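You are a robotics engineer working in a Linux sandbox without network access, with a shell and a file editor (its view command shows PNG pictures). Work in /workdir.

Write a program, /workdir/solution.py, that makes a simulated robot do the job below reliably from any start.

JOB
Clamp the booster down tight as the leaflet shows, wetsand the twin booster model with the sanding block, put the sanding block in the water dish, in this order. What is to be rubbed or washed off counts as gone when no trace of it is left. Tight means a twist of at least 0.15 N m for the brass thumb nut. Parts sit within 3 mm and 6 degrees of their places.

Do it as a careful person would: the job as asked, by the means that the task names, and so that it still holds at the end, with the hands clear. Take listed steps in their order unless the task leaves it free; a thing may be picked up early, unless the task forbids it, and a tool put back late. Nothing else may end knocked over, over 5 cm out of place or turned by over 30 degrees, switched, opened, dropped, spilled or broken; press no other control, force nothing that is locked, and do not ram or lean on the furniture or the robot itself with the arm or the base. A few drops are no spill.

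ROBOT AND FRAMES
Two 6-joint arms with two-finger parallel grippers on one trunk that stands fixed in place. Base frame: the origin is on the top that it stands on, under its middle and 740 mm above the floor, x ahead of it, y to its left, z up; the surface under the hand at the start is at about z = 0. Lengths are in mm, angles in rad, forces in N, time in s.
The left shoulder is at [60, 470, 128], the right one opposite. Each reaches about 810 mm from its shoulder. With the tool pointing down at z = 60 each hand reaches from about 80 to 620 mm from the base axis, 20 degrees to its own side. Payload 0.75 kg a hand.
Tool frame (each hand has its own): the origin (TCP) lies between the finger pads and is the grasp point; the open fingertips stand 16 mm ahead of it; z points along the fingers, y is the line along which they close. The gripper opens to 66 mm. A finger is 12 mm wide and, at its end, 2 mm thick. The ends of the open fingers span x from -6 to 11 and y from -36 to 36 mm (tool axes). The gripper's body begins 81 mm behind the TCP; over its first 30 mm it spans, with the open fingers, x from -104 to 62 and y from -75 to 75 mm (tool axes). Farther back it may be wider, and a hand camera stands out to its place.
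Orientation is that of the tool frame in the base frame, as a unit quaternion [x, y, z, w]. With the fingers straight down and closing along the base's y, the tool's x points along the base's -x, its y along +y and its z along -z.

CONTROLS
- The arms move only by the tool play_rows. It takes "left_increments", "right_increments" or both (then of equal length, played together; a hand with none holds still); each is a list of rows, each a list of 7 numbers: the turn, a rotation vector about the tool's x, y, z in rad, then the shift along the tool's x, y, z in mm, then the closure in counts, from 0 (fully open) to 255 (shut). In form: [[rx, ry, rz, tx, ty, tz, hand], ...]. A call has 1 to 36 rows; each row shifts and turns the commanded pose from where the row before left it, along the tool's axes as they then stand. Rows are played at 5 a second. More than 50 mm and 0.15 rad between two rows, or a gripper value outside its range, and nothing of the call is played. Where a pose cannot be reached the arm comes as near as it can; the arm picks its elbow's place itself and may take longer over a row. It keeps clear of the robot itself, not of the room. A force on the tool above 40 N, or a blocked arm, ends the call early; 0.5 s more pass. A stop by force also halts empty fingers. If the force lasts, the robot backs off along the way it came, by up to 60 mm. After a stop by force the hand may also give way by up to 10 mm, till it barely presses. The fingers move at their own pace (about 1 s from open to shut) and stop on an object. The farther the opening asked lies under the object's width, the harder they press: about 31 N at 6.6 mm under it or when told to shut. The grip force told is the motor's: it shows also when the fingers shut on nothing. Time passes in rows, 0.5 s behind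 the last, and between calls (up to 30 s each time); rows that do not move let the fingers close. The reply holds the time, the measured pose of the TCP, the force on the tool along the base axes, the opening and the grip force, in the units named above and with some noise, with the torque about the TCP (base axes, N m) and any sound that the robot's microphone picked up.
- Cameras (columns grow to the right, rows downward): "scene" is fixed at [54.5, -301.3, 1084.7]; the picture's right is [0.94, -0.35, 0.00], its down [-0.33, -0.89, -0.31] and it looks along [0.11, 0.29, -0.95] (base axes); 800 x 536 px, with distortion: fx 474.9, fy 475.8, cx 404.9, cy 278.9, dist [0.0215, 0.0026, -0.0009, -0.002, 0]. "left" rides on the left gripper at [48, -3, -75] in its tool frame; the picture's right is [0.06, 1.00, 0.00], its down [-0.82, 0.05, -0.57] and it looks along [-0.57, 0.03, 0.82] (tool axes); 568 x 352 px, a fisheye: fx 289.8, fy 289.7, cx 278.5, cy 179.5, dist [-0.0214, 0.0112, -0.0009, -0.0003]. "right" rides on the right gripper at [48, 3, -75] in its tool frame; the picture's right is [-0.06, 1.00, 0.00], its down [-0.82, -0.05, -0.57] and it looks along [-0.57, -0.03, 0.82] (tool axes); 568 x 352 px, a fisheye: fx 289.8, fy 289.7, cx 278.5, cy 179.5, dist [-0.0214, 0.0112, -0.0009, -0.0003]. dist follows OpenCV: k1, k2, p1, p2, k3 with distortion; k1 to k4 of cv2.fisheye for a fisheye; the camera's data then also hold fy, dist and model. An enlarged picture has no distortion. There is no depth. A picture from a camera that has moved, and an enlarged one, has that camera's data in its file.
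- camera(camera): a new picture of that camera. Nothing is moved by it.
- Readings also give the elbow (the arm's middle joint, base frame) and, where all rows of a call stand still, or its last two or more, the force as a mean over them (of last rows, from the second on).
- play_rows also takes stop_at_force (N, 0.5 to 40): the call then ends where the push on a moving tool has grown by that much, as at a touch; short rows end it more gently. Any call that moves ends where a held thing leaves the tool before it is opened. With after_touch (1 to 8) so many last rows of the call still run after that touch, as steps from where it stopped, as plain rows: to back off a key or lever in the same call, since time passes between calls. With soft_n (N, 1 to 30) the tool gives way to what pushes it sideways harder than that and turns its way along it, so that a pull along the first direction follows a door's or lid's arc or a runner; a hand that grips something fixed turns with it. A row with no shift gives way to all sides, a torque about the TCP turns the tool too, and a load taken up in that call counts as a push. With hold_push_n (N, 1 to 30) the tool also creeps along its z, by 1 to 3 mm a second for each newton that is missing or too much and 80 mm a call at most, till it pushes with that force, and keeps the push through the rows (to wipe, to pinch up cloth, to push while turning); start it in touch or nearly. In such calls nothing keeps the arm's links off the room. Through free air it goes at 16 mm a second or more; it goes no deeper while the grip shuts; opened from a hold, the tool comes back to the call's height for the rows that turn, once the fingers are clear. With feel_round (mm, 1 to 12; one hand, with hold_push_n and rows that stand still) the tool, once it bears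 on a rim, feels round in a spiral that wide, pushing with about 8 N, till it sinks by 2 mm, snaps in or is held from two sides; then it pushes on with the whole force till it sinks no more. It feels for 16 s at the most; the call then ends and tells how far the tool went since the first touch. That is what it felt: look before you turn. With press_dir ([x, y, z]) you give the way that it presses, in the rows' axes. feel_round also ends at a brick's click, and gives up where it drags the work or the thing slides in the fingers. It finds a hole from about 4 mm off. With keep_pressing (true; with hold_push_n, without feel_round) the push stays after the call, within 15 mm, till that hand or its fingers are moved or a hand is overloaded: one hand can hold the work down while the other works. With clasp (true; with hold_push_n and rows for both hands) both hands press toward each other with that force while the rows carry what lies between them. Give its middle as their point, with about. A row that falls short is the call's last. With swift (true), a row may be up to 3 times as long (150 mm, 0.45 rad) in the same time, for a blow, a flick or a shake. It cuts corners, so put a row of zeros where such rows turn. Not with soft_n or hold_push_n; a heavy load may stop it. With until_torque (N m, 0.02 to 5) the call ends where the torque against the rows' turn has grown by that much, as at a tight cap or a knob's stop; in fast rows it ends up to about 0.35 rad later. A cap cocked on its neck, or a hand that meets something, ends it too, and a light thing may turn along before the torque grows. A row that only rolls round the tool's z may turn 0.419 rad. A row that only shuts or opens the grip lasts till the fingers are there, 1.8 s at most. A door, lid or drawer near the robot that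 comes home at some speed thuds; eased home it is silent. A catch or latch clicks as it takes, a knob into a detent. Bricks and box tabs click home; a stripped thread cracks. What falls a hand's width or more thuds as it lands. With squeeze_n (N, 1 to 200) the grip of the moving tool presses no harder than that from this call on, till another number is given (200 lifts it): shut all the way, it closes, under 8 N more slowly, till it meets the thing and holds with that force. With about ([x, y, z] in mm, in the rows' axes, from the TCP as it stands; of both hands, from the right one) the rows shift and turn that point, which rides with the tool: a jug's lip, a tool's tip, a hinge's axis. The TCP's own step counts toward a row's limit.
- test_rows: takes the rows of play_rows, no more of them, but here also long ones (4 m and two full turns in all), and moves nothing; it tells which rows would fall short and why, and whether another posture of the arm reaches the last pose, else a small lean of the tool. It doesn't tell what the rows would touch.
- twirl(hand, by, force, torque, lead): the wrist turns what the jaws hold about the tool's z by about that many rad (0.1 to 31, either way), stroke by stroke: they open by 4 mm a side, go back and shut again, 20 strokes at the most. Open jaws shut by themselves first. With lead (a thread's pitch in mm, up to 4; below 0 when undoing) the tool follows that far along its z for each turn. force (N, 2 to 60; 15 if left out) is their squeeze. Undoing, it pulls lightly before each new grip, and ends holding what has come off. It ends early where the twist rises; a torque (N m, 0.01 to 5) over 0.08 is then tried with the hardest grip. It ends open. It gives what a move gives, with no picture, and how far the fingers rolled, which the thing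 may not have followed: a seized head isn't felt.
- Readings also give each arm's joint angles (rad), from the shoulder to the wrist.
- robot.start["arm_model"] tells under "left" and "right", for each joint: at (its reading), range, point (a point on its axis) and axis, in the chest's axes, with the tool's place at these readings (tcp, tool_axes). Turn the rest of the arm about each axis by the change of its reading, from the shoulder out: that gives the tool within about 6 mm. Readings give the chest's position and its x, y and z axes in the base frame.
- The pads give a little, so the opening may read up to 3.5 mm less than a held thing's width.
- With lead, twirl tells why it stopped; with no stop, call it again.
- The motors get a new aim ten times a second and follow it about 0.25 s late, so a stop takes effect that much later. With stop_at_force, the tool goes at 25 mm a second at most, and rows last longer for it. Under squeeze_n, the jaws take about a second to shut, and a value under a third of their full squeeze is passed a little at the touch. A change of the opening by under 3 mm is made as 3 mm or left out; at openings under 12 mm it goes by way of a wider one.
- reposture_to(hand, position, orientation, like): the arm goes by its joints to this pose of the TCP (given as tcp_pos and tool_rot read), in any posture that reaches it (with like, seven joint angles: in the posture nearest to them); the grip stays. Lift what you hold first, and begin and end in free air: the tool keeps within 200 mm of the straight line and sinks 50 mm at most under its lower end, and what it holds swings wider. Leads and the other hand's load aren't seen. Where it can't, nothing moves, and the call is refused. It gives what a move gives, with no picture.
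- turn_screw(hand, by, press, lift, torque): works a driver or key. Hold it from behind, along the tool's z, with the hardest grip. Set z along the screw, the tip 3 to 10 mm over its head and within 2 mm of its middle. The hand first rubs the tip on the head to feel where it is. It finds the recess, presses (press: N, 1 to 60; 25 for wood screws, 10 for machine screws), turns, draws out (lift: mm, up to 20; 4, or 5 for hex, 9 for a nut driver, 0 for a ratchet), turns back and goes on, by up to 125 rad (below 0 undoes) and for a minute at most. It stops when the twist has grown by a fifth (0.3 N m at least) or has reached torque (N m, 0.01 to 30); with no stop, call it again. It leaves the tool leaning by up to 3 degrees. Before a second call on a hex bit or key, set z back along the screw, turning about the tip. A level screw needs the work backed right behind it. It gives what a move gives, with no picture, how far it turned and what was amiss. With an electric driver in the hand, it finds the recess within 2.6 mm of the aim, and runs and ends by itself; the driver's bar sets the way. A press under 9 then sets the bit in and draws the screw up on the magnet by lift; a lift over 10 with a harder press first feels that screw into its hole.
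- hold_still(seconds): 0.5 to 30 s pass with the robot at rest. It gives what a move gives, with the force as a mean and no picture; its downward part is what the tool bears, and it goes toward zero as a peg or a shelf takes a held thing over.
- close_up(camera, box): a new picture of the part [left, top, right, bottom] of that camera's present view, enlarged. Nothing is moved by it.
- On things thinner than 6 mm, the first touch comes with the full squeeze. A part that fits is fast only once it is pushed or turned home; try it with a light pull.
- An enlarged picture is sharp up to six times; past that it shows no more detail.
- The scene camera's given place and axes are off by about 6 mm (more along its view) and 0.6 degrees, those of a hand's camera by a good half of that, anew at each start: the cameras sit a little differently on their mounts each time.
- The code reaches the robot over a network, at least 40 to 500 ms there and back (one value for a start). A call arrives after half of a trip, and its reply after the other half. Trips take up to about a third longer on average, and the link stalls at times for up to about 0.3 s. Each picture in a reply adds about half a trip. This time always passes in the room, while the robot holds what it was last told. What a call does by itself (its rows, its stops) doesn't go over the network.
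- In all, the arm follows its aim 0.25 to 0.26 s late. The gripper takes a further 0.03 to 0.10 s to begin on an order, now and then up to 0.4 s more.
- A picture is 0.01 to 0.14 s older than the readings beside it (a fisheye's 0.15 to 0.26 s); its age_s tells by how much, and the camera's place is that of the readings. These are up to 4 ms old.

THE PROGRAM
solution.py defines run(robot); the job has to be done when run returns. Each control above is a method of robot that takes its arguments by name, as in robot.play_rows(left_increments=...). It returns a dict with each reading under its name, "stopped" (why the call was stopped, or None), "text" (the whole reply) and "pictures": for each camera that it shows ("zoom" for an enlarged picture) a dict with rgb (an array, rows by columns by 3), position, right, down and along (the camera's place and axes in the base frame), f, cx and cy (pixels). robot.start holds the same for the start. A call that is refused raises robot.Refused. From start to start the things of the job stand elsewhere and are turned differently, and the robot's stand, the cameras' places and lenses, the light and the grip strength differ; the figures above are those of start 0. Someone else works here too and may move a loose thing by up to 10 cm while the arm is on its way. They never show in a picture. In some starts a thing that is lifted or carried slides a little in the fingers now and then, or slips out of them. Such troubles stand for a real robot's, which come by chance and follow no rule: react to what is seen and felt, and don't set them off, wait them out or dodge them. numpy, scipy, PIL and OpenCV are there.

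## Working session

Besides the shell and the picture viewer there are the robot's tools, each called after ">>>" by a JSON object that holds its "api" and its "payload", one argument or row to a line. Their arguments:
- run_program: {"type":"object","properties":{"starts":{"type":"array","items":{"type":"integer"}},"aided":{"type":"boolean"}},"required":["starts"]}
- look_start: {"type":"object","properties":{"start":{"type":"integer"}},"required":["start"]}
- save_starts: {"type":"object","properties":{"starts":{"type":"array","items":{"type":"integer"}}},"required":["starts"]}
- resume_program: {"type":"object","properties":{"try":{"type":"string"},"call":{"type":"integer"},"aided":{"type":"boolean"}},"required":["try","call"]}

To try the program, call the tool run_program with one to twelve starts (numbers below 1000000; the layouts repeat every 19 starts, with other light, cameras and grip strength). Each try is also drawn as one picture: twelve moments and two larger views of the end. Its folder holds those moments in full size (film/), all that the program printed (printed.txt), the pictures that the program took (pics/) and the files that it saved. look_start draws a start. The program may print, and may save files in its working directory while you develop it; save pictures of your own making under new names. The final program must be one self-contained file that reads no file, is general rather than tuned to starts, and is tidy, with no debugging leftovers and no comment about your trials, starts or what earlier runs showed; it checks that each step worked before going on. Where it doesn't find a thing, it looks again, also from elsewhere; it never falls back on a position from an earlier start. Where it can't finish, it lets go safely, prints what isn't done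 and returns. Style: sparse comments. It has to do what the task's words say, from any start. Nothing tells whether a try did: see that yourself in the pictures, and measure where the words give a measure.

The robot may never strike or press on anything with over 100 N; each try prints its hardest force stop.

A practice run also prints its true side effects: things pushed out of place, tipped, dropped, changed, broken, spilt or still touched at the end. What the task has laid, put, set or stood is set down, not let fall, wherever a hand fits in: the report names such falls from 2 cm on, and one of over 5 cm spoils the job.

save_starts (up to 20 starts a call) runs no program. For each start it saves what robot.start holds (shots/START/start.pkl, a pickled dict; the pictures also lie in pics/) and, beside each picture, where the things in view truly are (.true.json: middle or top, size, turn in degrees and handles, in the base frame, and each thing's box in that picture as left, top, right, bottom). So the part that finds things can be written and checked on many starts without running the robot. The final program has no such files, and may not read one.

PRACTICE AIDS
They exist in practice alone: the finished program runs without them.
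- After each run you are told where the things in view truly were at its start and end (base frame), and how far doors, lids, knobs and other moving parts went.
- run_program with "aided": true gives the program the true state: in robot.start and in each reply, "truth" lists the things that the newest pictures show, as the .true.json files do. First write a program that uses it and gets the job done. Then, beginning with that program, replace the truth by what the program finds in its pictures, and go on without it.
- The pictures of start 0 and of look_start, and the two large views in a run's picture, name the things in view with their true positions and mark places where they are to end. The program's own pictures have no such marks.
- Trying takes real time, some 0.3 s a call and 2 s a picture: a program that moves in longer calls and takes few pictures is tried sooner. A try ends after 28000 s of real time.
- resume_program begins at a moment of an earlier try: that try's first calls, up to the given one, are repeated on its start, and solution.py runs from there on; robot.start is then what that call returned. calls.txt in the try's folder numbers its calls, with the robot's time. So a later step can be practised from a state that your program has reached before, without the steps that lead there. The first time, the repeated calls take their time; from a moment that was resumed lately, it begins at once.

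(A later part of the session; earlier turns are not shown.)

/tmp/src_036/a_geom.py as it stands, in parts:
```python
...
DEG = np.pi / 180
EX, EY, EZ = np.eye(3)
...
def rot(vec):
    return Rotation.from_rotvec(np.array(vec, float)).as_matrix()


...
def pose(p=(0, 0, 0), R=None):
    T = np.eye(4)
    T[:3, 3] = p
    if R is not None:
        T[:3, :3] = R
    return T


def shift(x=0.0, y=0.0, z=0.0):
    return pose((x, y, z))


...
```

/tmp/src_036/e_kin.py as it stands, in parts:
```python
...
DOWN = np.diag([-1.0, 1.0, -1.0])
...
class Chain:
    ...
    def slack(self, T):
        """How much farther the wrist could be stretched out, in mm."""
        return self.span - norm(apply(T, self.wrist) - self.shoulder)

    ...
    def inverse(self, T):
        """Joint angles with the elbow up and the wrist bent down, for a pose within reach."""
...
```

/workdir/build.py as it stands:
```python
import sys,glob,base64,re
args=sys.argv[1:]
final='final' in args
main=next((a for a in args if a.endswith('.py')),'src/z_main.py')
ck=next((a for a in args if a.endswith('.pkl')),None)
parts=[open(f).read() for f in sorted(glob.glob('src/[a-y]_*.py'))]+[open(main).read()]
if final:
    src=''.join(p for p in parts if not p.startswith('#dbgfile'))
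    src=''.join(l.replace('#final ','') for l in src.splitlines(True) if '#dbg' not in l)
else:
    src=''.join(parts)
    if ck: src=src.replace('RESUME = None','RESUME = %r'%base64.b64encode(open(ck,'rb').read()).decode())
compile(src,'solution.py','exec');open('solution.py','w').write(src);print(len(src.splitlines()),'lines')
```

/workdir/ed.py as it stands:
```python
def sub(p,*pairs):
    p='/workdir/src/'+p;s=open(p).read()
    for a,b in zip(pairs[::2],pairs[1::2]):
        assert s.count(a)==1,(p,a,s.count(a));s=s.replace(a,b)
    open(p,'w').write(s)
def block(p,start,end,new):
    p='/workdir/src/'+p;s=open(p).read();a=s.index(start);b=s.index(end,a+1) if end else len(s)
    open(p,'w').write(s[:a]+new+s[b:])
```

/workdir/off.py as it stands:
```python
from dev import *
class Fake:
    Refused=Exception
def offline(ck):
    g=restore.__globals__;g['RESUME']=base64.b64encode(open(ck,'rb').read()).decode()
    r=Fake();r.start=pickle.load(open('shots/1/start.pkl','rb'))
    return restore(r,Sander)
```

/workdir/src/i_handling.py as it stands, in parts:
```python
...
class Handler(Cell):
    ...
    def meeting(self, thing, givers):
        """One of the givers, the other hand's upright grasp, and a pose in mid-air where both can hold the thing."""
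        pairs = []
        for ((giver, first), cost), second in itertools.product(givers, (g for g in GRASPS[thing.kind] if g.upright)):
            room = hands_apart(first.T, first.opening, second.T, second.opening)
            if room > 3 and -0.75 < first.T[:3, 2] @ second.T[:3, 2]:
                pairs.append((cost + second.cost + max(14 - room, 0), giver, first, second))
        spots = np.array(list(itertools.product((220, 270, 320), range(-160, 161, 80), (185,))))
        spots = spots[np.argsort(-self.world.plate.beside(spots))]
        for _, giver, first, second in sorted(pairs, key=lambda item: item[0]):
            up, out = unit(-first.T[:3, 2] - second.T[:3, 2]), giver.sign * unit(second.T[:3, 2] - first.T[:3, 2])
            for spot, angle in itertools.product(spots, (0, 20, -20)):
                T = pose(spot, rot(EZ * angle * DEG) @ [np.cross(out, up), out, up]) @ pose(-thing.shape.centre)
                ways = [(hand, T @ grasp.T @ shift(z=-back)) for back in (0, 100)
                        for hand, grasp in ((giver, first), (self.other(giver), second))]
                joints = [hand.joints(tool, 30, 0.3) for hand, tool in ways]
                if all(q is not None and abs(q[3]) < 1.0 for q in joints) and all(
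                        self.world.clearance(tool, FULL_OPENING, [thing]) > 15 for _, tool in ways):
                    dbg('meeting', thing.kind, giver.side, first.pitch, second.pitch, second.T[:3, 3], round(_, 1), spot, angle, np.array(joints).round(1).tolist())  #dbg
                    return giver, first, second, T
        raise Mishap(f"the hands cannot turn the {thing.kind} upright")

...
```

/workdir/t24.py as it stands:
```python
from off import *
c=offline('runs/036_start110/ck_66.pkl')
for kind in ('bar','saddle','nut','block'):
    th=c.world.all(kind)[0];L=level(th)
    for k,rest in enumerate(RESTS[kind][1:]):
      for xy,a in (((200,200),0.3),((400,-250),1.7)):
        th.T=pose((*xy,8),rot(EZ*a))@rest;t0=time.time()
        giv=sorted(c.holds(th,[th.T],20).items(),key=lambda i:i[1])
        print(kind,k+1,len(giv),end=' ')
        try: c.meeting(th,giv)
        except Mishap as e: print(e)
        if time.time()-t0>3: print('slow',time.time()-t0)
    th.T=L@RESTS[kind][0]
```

```bash
cd /workdir && cat > t25.py <<'E'
from off import *
c=offline('runs/036_start110/ck_66.pkl')
h=c.hands[0]
for tilt in (45,58,68):
  for x in (220,300,380):
    for z in (130,185,240,300):
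      out=[]
      for roll in (0,90):
        R=rot(-EZ*np.pi/2)@rot(-EY*tilt*DEG)@DOWN@rot(EZ*roll*DEG)
        T=pose((x,0,z),R)
        out+=[h.chain.inverse(T).round(1),h.chain.inverse(T@shift(z=-100)).round(1)]
      print(tilt,x,z,R[:,2].round(2),round(h.chain.slack(T)),out[0],out[1],out[2][5])
E
python t25.py
```

```text
45 220 130 [ 0.  -0.7 -0.7] 213 [ 1.1  0.1  1.9  0.8  0.5 -1.1] [ 1.  -0.1  2.   0.6  0.7 -1. ] -2.6
45 220 185 [ 0.  -0.7 -0.7] 190 [ 1.1  0.1  1.8  0.6  0.6 -0.8] [ 1.  -0.2  1.9  0.5  0.8 -0.8] -2.4
45 220 240 [ 0.  -0.7 -0.7] 161 [ 1.1  0.   1.7  0.5  0.7 -0.7] [ 1.  -0.2  1.7  0.5  1.  -0.7] -2.3
45 220 300 [ 0.  -0.7 -0.7] 124 [ 1.1  0.   1.5  0.4  0.9 -0.6] [ 1.  -0.1  1.5  0.4  1.2 -0.6] -2.1
45 300 130 [ 0.  -0.7 -0.7] 174 [ 0.9  0.3  1.8  0.8  0.6 -1.2] [ 0.8  0.   1.8  0.7  0.8 -1.1] -2.8
45 300 185 [ 0.  -0.7 -0.7] 153 [ 0.9  0.2  1.6  0.7  0.7 -1. ] [ 0.8 -0.   1.7  0.6  0.9 -1. ] -2.6
45 300 240 [ 0.  -0.7 -0.7] 126 [ 0.9  0.2  1.5  0.6  0.9 -0.9] [ 0.8 -0.   1.5  0.6  1.1 -0.9] -2.4
45 300 300 [ 0.  -0.7 -0.7] 92 [ 0.9  0.2  1.3  0.5  1.  -0.7] [ 0.8  0.   1.3  0.5  1.3 -0.8] -2.3
45 380 130 [ 0.  -0.7 -0.7] 125 [ 0.8  0.4  1.5  0.8  0.8 -1.2] [ 0.7  0.2  1.6  0.8  0.9 -1.2] -2.8
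45 380 185 [ 0.  -0.7 -0.7] 106 [ 0.8  0.4  1.4  0.7  0.9 -1.1] [ 0.7  0.2  1.4  0.7  1.1 -1.1] -2.7
45 380 240 [ 0.  -0.7 -0.7] 82 [ 0.8  0.4  1.2  0.6  1.  -1. ] [ 0.7  0.2  1.3  0.6  1.2 -1. ] -2.5
45 380 300 [ 0.  -0.7 -0.7] 50 [ 0.8  0.4  1.   0.6  1.2 -0.8] [ 0.7  0.2  1.   0.6  1.4 -0.8] -2.4
58 220 130 [ 0.  -0.8 -0.5] 249 [ 1.1  0.1  2.1  1.6  0.4 -1.9] [ 0.9 -0.2  2.3  1.3  0.6 -1.6] 2.8
58 220 185 [ 0.  -0.8 -0.5] 228 [ 1.1  0.   2.   1.2  0.4 -1.5] [ 0.9 -0.3  2.1  1.   0.6 -1.3] -3.1
58 220 240 [ 0.  -0.8 -0.5] 202 [ 1.1 -0.   1.9  0.9  0.5 -1.1] [ 0.9 -0.3  2.   0.8  0.7 -1.1] -2.7
58 220 300 [ 0.  -0.8 -0.5] 166 [ 1.1 -0.1  1.7  0.7  0.7 -0.9] [ 0.9 -0.3  1.8  0.7  0.9 -0.9] -2.4
58 300 130 [ 0.  -0.8 -0.5] 206 [ 0.9  0.3  1.9  1.4  0.6 -1.8] [ 0.7 -0.   2.1  1.3  0.7 -1.7] 2.9
58 300 185 [ 0.  -0.8 -0.5] 188 [ 0.9  0.2  1.8  1.2  0.6 -1.5] [ 0.7 -0.1  1.9  1.1  0.8 -1.4] -3.1
58 300 240 [ 0.  -0.8 -0.5] 164 [ 0.9  0.1  1.7  1.   0.7 -1.3] [ 0.7 -0.1  1.8  0.9  0.9 -1.2] -2.8
58 300 300 [ 0.  -0.8 -0.5] 131 [ 0.9  0.1  1.5  0.8  0.8 -1. ] [ 0.7 -0.1  1.6  0.8  1.  -1. ] -2.6
58 380 130 [ 0.  -0.8 -0.5] 154 [ 0.8  0.4  1.7  1.3  0.7 -1.7] [ 0.6  0.2  1.8  1.2  0.9 -1.7] 3.0
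58 380 185 [ 0.  -0.8 -0.5] 138 [ 0.8  0.3  1.6  1.1  0.8 -1.5] [ 0.6  0.1  1.7  1.1  0.9 -1.5] -3.1
58 380 240 [ 0.  -0.8 -0.5] 116 [ 0.8  0.3  1.5  1.   0.8 -1.3] [ 0.6  0.1  1.6  1.   1.  -1.3] -2.9
58 380 300 [ 0.  -0.8 -0.5] 86 [ 0.8  0.3  1.3  0.9  1.  -1.1] [ 0.6  0.1  1.3  0.9  1.2 -1.1] -2.7
68 220 130 [ 0.  -0.9 -0.4] 270 [ 1.1  0.2  2.2  2.1  0.6 -2.4] [ 0.9 -0.1  2.4  1.8  0.7 -2.2] 2.3
68 220 185 [ 0.  -0.9 -0.4] 254 [ 1.1  0.1  2.1  1.8  0.5 -2.1] [ 0.9 -0.3  2.3  1.6  0.6 -1.8] 2.6
68 220 240 [ 0.  -0.9 -0.4] 230 [ 1.1 -0.   2.   1.5  0.5 -1.7] [ 0.9 -0.3  2.2  1.3  0.7 -1.5] 3.0
68 220 300 [ 0.  -0.9 -0.4] 196 [ 1.1 -0.1  1.9  1.1  0.5 -1.3] [ 0.9 -0.4  2.   1.1  0.7 -1.2] -2.9
68 300 130 [ 0.  -0.9 -0.4] 226 [ 0.9  0.3  2.   1.8  0.7 -2.2] [ 0.7  0.   2.2  1.6  0.8 -2.1] 2.5
68 300 185 [ 0.  -0.9 -0.4] 211 [ 0.9  0.2  1.9  1.6  0.6 -2. ] [ 0.7 -0.1  2.1  1.5  0.8 -1.9] 2.8
68 300 240 [ 0.  -0.9 -0.4] 189 [ 0.9  0.1  1.8  1.4  0.7 -1.7] [ 0.7 -0.1  2.   1.3  0.9 -1.6] 3.0
68 300 300 [ 0.  -0.9 -0.4] 159 [ 0.9  0.1  1.7  1.2  0.7 -1.4] [ 0.7 -0.2  1.8  1.1  0.9 -1.4] -2.9
68 380 130 [ 0.  -0.9 -0.4] 171 [ 0.7  0.4  1.7  1.6  0.8 -2. ] [ 0.5  0.2  1.9  1.5  0.9 -2. ] 2.7
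68 380 185 [ 0.  -0.9 -0.4] 158 [ 0.7  0.3  1.7  1.5  0.8 -1.8] [ 0.5  0.1  1.9  1.4  0.9 -1.8] 2.9
68 380 240 [ 0.  -0.9 -0.4] 139 [ 0.7  0.3  1.6  1.3  0.8 -1.6] [ 0.5  0.1  1.7  1.3  1.  -1.6] 3.1
68 380 300 [ 0.  -0.9 -0.4] 111 [ 0.7  0.2  1.4  1.1  0.9 -1.4] [ 0.5  0.   1.6  1.2  1.1 -1.4] -2.9
```

```bash
cd /workdir && cat > e.py <<'E'
from ed import sub
sub('i_handling.py',
"""itertools.product((220, 270, 320), range(-160, 161, 80), (185,))""","""itertools.product((260, 320), range(-120, 121, 60), (185,))""",
"""q is not None and abs(q[3]) < 1.0 for""","""q is not None and abs(q[3]) < 1.6 for""")
E
python e.py && python t24.py 2>&1 | cut -c1-230
```

```text
bar 1 13 [66] meeting bar left 10 -20 [ 0.  28.8 21.4] 7.5 [320 120 185] -20 [[0.6, 0.1, 1.8, 0.8, 1.2, 2.7], [1.1, 0.5, 1.2, 0.2, 0.6, -1.6], [0.4, 0.0, 1.6, 0.8, 1.5, 2.7], [1.1, 0.2, 1.4, 0.2, 0.7, -1.7]]
bar 1 13 [66] meeting bar right 10 -20 [ 0.  28.8 21.4] 7.5 [320 120 185] 0 [[1.0, 0.6, 1.0, 0.6, 0.9, 1.2], [0.7, -0.1, 2.0, 0.8, 0.9, 0.0], [0.9, 0.3, 1.2, 0.6, 1.0, 1.1], [0.5, -0.3, 2.0, 0.8, 1.2, 0.0]]
bar 2 11 [66] meeting bar left 10 -20 [ 0.  28.8 21.4] 7.5 [320 120 185] 0 [[0.6, -0.0, 1.9, 0.8, 0.9, 0.5], [1.1, 0.5, 1.2, 0.6, 0.8, 0.6], [0.4, -0.2, 1.9, 0.8, 1.2, 0.5], [1.0, 0.2, 1.4, 0.6, 0.9, 0.6]]
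bar 2 13 [66] meeting bar right 10 -20 [ 0.  28.8 21.4] 7.5 [260  60 185] 0 [[1.1, 0.3, 1.5, 0.6, 0.7, -2.7], [0.8, -0.0, 1.9, 0.8, 0.8, -2.6], [1.0, 0.0, 1.6, 0.6, 0.8, -2.7], [0.7, -0.2, 1.9, 0.7, 1.0, -2.6]]
bar 3 13 [66] meeting bar left -10 -32 [ 0.  31.1 21. ] 12.4 [320 120 185] 0 [[0.5, -0.0, 2.2, 1.5, 1.0, 1.0], [1.0, 0.4, 1.4, 1.4, 0.6, 1.6], [0.2, -0.2, 2.2, 1.3, 1.2, 1.1], [0.8, 0.2, 1.7, 1.4, 0.7, 1.5]]
bar 3 13 [66] meeting bar right 32 -10 [ 0.  29.2 21.4] 12.4 [320 120 185] 0 [[1.0, 0.5, 1.4, 1.5, 0.5, -1.7], [0.5, 0.0, 2.2, 1.6, 1.0, 0.9], [0.9, 0.2, 1.7, 1.5, 0.7, -1.7], [0.2, -0.1, 2.3, 1.3, 1.2, 1.0]]
saddle 1 13 [66] meeting saddle left 10 10 [ 0.  33.1 20.3] 7.0 [260 120 185] 20 [[1.0, -0.3, 2.2, 0.4, 0.5, -2.3], [1.0, 0.7, 0.9, 0.7, 1.1, 0.7], [0.9, -0.6, 2.2, 0.3, 0.8, -2.3], [0.9, 0.5, 1.0, 0.8, 1.3, 0.6]]
saddle 1 13 [66] meeting saddle right 10 10 [ 0.  33.1 20.3] 7.0 [260 120 185] 20 [[1.0, 0.6, 1.0, 0.7, 1.1, 0.7], [1.1, -0.3, 2.2, 0.2, 0.5, -2.1], [0.9, 0.4, 1.1, 0.7, 1.2, 0.6], [1.0, -0.6, 2.2, 0.2, 0.8, -2.1]]
saddle 2 13 [66] meeting saddle left 10 10 [ 0.  33.1 20.3] 7.0 [320 120 185] 0 [[0.6, -0.0, 1.9, 0.8, 0.9, 0.3], [1.1, 0.5, 1.2, 0.6, 0.8, -2.5], [0.5, -0.2, 1.9, 0.8, 1.2, 0.4], [1.0, 0.2, 1.4, 0.6, 0.9, -2.5]]
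saddle 2 13 [66] meeting saddle right 10 10 [ 0.  33.1 20.3] 7.0 [320 120 185] 0 [[1.0, 0.5, 1.1, 0.6, 0.8, -2.5], [0.6, 0.0, 1.9, 0.8, 1.0, 0.3], [0.9, 0.3, 1.2, 0.6, 1.0, -2.5], [0.4, -0.1, 1.8, 0.8, 1.2, 0.3]]
saddle 3 13 [66] meeting saddle left -10 -32 [ 0.  31.1 21. ] 12.4 [320 120 185] 0 [[0.5, -0.0, 2.2, 1.5, 1.0, 1.0], [1.0, 0.4, 1.4, 1.4, 0.6, 1.6], [0.2, -0.2, 2.2, 1.3, 1.2, 1.1], [0.8, 0.2, 1.7, 1.4, 0.7, 1.5]]
saddle 3 13 [66] meeting saddle right 32 -10 [ 0.  29.2 21.4] 12.4 [320 120 185] 0 [[1.0, 0.5, 1.4, 1.5, 0.5, -1.7], [0.5, 0.0, 2.2, 1.6, 1.0, 0.9], [0.9, 0.2, 1.7, 1.5, 0.7, -1.7], [0.2, -0.1, 2.3, 1.3, 1.2, 1.0]]
nut 1 13 [66] meeting nut left 0 -10 [ 2.   0.  21.4] 3.2 [320 120 185] 20 [[0.8, -0.2, 2.1, 0.8, 0.5, -2.6], [0.9, 0.7, 0.9, 0.8, 1.1, -1.2], [0.6, -0.5, 2.2, 0.6, 0.8, -2.5], [0.8, 0.5, 1.0, 0.9, 1.3, -1.2]]
nut 1 13 [66] meeting nut right 0 -10 [ 2.   0.  21.4] 3.2 [320 120 185] 0 [[1.0, 0.5, 1.1, 0.7, 0.8, 0.7], [0.6, -0.1, 2.0, 0.9, 0.9, -1.5], [0.9, 0.3, 1.3, 0.7, 0.9, 0.7], [0.4, -0.2, 2.0, 0.9, 1.2, -1.5]]
nut 2 13 [66] meeting nut left 0 -10 [-2.   0.  21.4] 3.2 [320 120 185] 0 [[0.6, -0.0, 2.0, 0.9, 0.9, 0.1], [1.0, 0.5, 1.2, 0.7, 0.8, -0.9], [0.4, -0.2, 2.0, 0.9, 1.2, 0.1], [0.9, 0.3, 1.4, 0.7, 0.9, -0.9]]
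nut 2 13 [66] meeting nut right 0 -10 [-2.   0.  21.4] 3.2 [320 120 185] 0 [[1.0, 0.5, 1.2, 0.7, 0.7, -2.4], [0.6, -0.1, 2.0, 0.9, 0.9, -1.5], [0.9, 0.3, 1.4, 0.7, 0.8, -2.5], [0.4, -0.2, 2.0, 0.9, 1.2, -1.5]]
nut 3 50 [66] meeting nut left 32 -32 [-6.3  0.  21. ] 7.8 [ 320 -120  185] 0 [[1.0, 0.5, 1.4, 1.4, 0.6, -2.5], [0.5, -0.0, 2.2, 1.6, 0.9, 2.0], [0.9, 0.2, 1.7, 1.4, 0.7, -2.6], [0.2, -0.2, 2.2, 1.4, 1.2, 2.1]]
nut 3 63 [66] meeting nut right 32 -32 [-0.  -6.3 21. ] 7.8 [320 120 185] 0 [[1.0, 0.5, 1.4, 1.5, 0.5, -2.5], [0.5, -0.0, 2.2, 1.5, 1.0, 1.9], [0.9, 0.2, 1.7, 1.5, 0.6, -2.6], [0.2, -0.2, 2.2, 1.3, 1.2, 2.0]]
block 1 12 [66] meeting block left 0 0 [-3.2  0.  25. ] 0.0 [260 120 185] 20 [[1.0, -0.3, 2.2, 0.3, 0.6, -2.1], [1.1, 0.6, 1.0, 0.7, 1.1, -1.0], [0.9, -0.6, 2.2, 0.3, 0.9, -2.1], [0.9, 0.4, 1.1, 0.7, 1.2, -1.1]]
block 1 14 [66] meeting block right 0 0 [-3.2  0.  25. ] 0.0 [320 120 185] 0 [[1.0, 0.5, 1.1, 0.6, 0.9, 0.8], [0.7, -0.1, 1.9, 0.8, 0.9, -1.4], [0.9, 0.3, 1.2, 0.6, 1.0, 0.8], [0.5, -0.2, 1.9, 0.7, 1.2, -1.3]]
block 2 12 [66] meeting block left 0 0 [ 3.2  0.  25. ] 0.0 [320 120 185] 0 [[0.6, -0.1, 1.9, 0.8, 0.9, 0.2], [1.0, 0.6, 1.0, 0.5, 0.9, -0.7], [0.4, -0.2, 1.9, 0.7, 1.2, 0.2], [0.9, 0.3, 1.2, 0.6, 1.0, -0.8]]
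block 2 14 [66] meeting block right 0 0 [ 3.2  0.  25. ] 0.0 [320 120 185] 0 [[1.0, 0.5, 1.1, 0.5, 0.9, -2.3], [0.7, -0.1, 1.9, 0.8, 0.9, -1.4], [0.9, 0.3, 1.2, 0.6, 1.0, -2.3], [0.5, -0.2, 1.9, 0.7, 1.2, -1.3]]
block 3 13 [66] meeting block left 32 32 [ 8.5  0.  21.6] 5.3 [ 320 -120  185] 0 [[1.0, 0.5, 1.4, 1.4, 0.6, -2.5], [0.5, -0.0, 2.2, 1.6, 0.9, -1.2], [0.9, 0.2, 1.7, 1.4, 0.7, -2.6], [0.2, -0.2, 2.2, 1.4, 1.2, -1.1]]
block 3 13 [66] meeting block right 32 32 [ 8.5  0.  21.6] 5.3 [320 120 185] 0 [[1.0, 0.5, 1.4, 1.5, 0.5, -2.5], [0.5, -0.0, 2.2, 1.5, 1.0, -1.2], [0.9, 0.2, 1.7, 1.5, 0.6, -2.6], [0.2, -0.2, 2.2, 1.3, 1.2, -1.1]]
block 4 12 [66] meeting block left 0 0 [ 3.2  0.  25. ] 0.0 [320 120 185] 0 [[0.7, -0.0, 1.9, 0.8, 0.9, -1.4], [1.0, 0.6, 1.0, 0.5, 0.9, 0.8], [0.5, -0.2, 1.9, 0.7, 1.2, -1.3], [0.9, 0.3, 1.2, 0.6, 1.0, 0.8]]
block 4 13 [66] meeting block right 0 0 [ 3.2  0.  25. ] 0.0 [260 120 185] 20 [[1.1, 0.6, 1.0, 0.7, 1.1, -1.0], [1.0, -0.3, 2.2, 0.4, 0.5, -2.1], [0.9, 0.4, 1.1, 0.7, 1.2, -1.1], [0.9, -0.6, 2.2, 0.3, 0.8, -2.1]]
block 5 12 [66] meeting block left 0 0 [ 3.2  0.  25. ] 0.5 [320 120 185] 0 [[0.7, -0.0, 1.9, 0.8, 0.9, -1.4], [1.0, 0.6, 1.1, 0.5, 0.9, -2.3], [0.5, -0.2, 1.9, 0.7, 1.2, -1.3], [1.0, 0.3, 1.2, 0.6, 1.0, -2.3]]
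block 5 13 [66] meeting block right 0 0 [ 3.2  0.  25. ] 0.3 [320 120 185] 0 [[1.0, 0.6, 1.0, 0.5, 0.9, -0.7], [0.7, -0.0, 1.9, 0.8, 0.9, 0.2], [1.0, 0.3, 1.2, 0.6, 1.0, -0.8], [0.5, -0.2, 1.9, 0.7, 1.2, 0.2]]
```

```bash
cd /workdir && python build.py
```

```text
2029 lines
```

>>> {"api": "run_program", "payload": {
  "starts": [21,120]
}}

```text
start 21: the program ran to its end; ended at 2303 s after 941 calls; force stops 0; side effects: none; picture: runs/041_start21/film.png
truly, at the start (base frame, mm): cradle plate middle [260.0, 0.0, 52.0], turned -90.0 degrees; twin booster model middle [375.0, 250.0, 24.0], turned -90.0 degrees; blue saddle middle [135.0, 103.0, 16.0], turned 141.0 degrees; blue saddle middle [71.0, -88.0, 11.0], turned -15.0 degrees; blue saddle middle [137.0, 244.0, 16.0], turned -33.0 degrees; orange clamp bar middle [72.0, 233.0, 11.0], turned 0.0 degrees; orange clamp bar middle [233.0, 419.0, 7.0], turned 81.0 degrees; brass thumb nut middle [407.0, 19.0, 16.0], turned -141.0 degrees; brass thumb nut middle [357.0, -373.0, 16.0], turned 31.0 degrees; sanding block middle [126.0, -190.0, 16.0], turned 165.0 degrees; wet dish top [196.0, -303.0, 13.0], turned -177.0 degrees; sanding board middle [310.0, 0.0, 4.0], turned -90.0 degrees; cradle leaflet middle [586.0, -104.0, 133.0], turned -90.0 degrees; water dish middle [196.0, -303.0, 24.0], turned -177.0 degrees
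truly, at the end (base frame, mm): cradle plate middle [259.0, 0.0, 52.0], turned -90.0 degrees; twin booster model middle [259.0, 1.0, 53.0], turned 90.0 degrees; blue saddle middle [259.0, 0.0, 34.0], turned 90.0 degrees; blue saddle middle [259.0, -94.0, 34.0], turned -90.0 degrees; blue saddle middle [259.0, 94.0, 34.0], turned 90.0 degrees; orange clamp bar middle [259.0, -94.0, 70.0], turned -90.0 degrees; orange clamp bar middle [258.0, 94.0, 70.0], turned 90.0 degrees; brass thumb nut middle [259.0, -94.0, 88.0], turned 166.0 degrees; brass thumb nut middle [258.0, 94.0, 88.0], turned 46.0 degrees; sanding block middle [194.0, -304.0, 25.0], turned 53.0 degrees; wet dish top [196.0, -303.0, 13.0], turned -177.0 degrees; folded blue t-shirt middle [337.0, 590.0, 31.0], turned -89.0 degrees; folded blue t-shirt middle [347.0, 594.0, 10.0], turned -91.0 degrees; water dish middle [196.0, -303.0, 24.0], turned -177.0 degrees
fitting a saddle: the saddle is not where it was seen
fitting a booster: the booster does not go down to its seat

start 120: the program ran to its end; ended at 1717 s after 826 calls; force stops 0; side effects: none; picture: runs/041_start120/film.png
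truly, at the start (base frame, mm): cradle plate middle [281.0, -225.0, 51.0], turned -171.0 degrees; twin booster model middle [425.0, 100.0, 24.0], turned -90.0 degrees; blue saddle middle [316.0, 83.0, 19.0], turned 131.0 degrees; blue saddle middle [117.0, -54.0, 11.0], turned 175.0 degrees; blue saddle middle [142.0, 180.0, 11.0], turned 151.0 degrees; orange clamp bar middle [288.0, 207.0, 19.0], turned -143.0 degrees; orange clamp bar middle [180.0, 245.0, 15.0], turned -89.0 degrees; brass thumb nut middle [469.0, -208.0, 16.0], turned 69.0 degrees; brass thumb nut middle [487.0, -438.0, 16.0], turned -52.0 degrees; sanding block middle [70.0, -287.0, 12.0], turned 52.0 degrees; wet dish top [275.0, -460.0, 13.0], turned -90.0 degrees; sanding board middle [360.0, -150.0, 4.0], turned -90.0 degrees; water dish middle [275.0, -460.0, 24.0], turned -90.0 degrees; cradle leaflet middle [637.0, -169.0, 133.0], turned -88.0 degrees; folded blue t-shirt middle [387.0, 440.0, 31.0], turned -89.0 degrees; folded blue t-shirt middle [397.0, 444.0, 10.0], turned -91.0 degrees
truly, at the end (base frame, mm): cradle plate middle [279.0, -226.0, 51.0], turned -172.0 degrees; twin booster model middle [280.0, -226.0, 52.0], turned 8.0 degrees; blue saddle middle [185.0, -239.0, 32.0], turned -172.0 degrees; blue saddle middle [279.0, -226.0, 33.0], turned -172.0 degrees; blue saddle middle [372.0, -213.0, 34.0], turned 8.0 degrees; orange clamp bar middle [185.0, -238.0, 68.0], turned -172.0 degrees; orange clamp bar middle [371.0, -213.0, 70.0], turned -172.0 degrees; brass thumb nut middle [185.0, -239.0, 86.0], turned -120.0 degrees; brass thumb nut middle [371.0, -213.0, 88.0], turned -113.0 degrees; sanding block middle [274.0, -459.0, 25.0], turned 0.0 degrees; wet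 dish top [275.0, -460.0, 13.0], turned -90.0 degrees; water dish middle [275.0, -460.0, 24.0], turned -90.0 degrees; folded blue t-shirt middle [387.0, 440.0, 31.0], turned -89.0 degrees; folded blue t-shirt middle [397.0, 444.0, 10.0], turned -91.0 degrees; sanding board middle [360.0, -150.0, 4.0], turned -90.0 degrees
```

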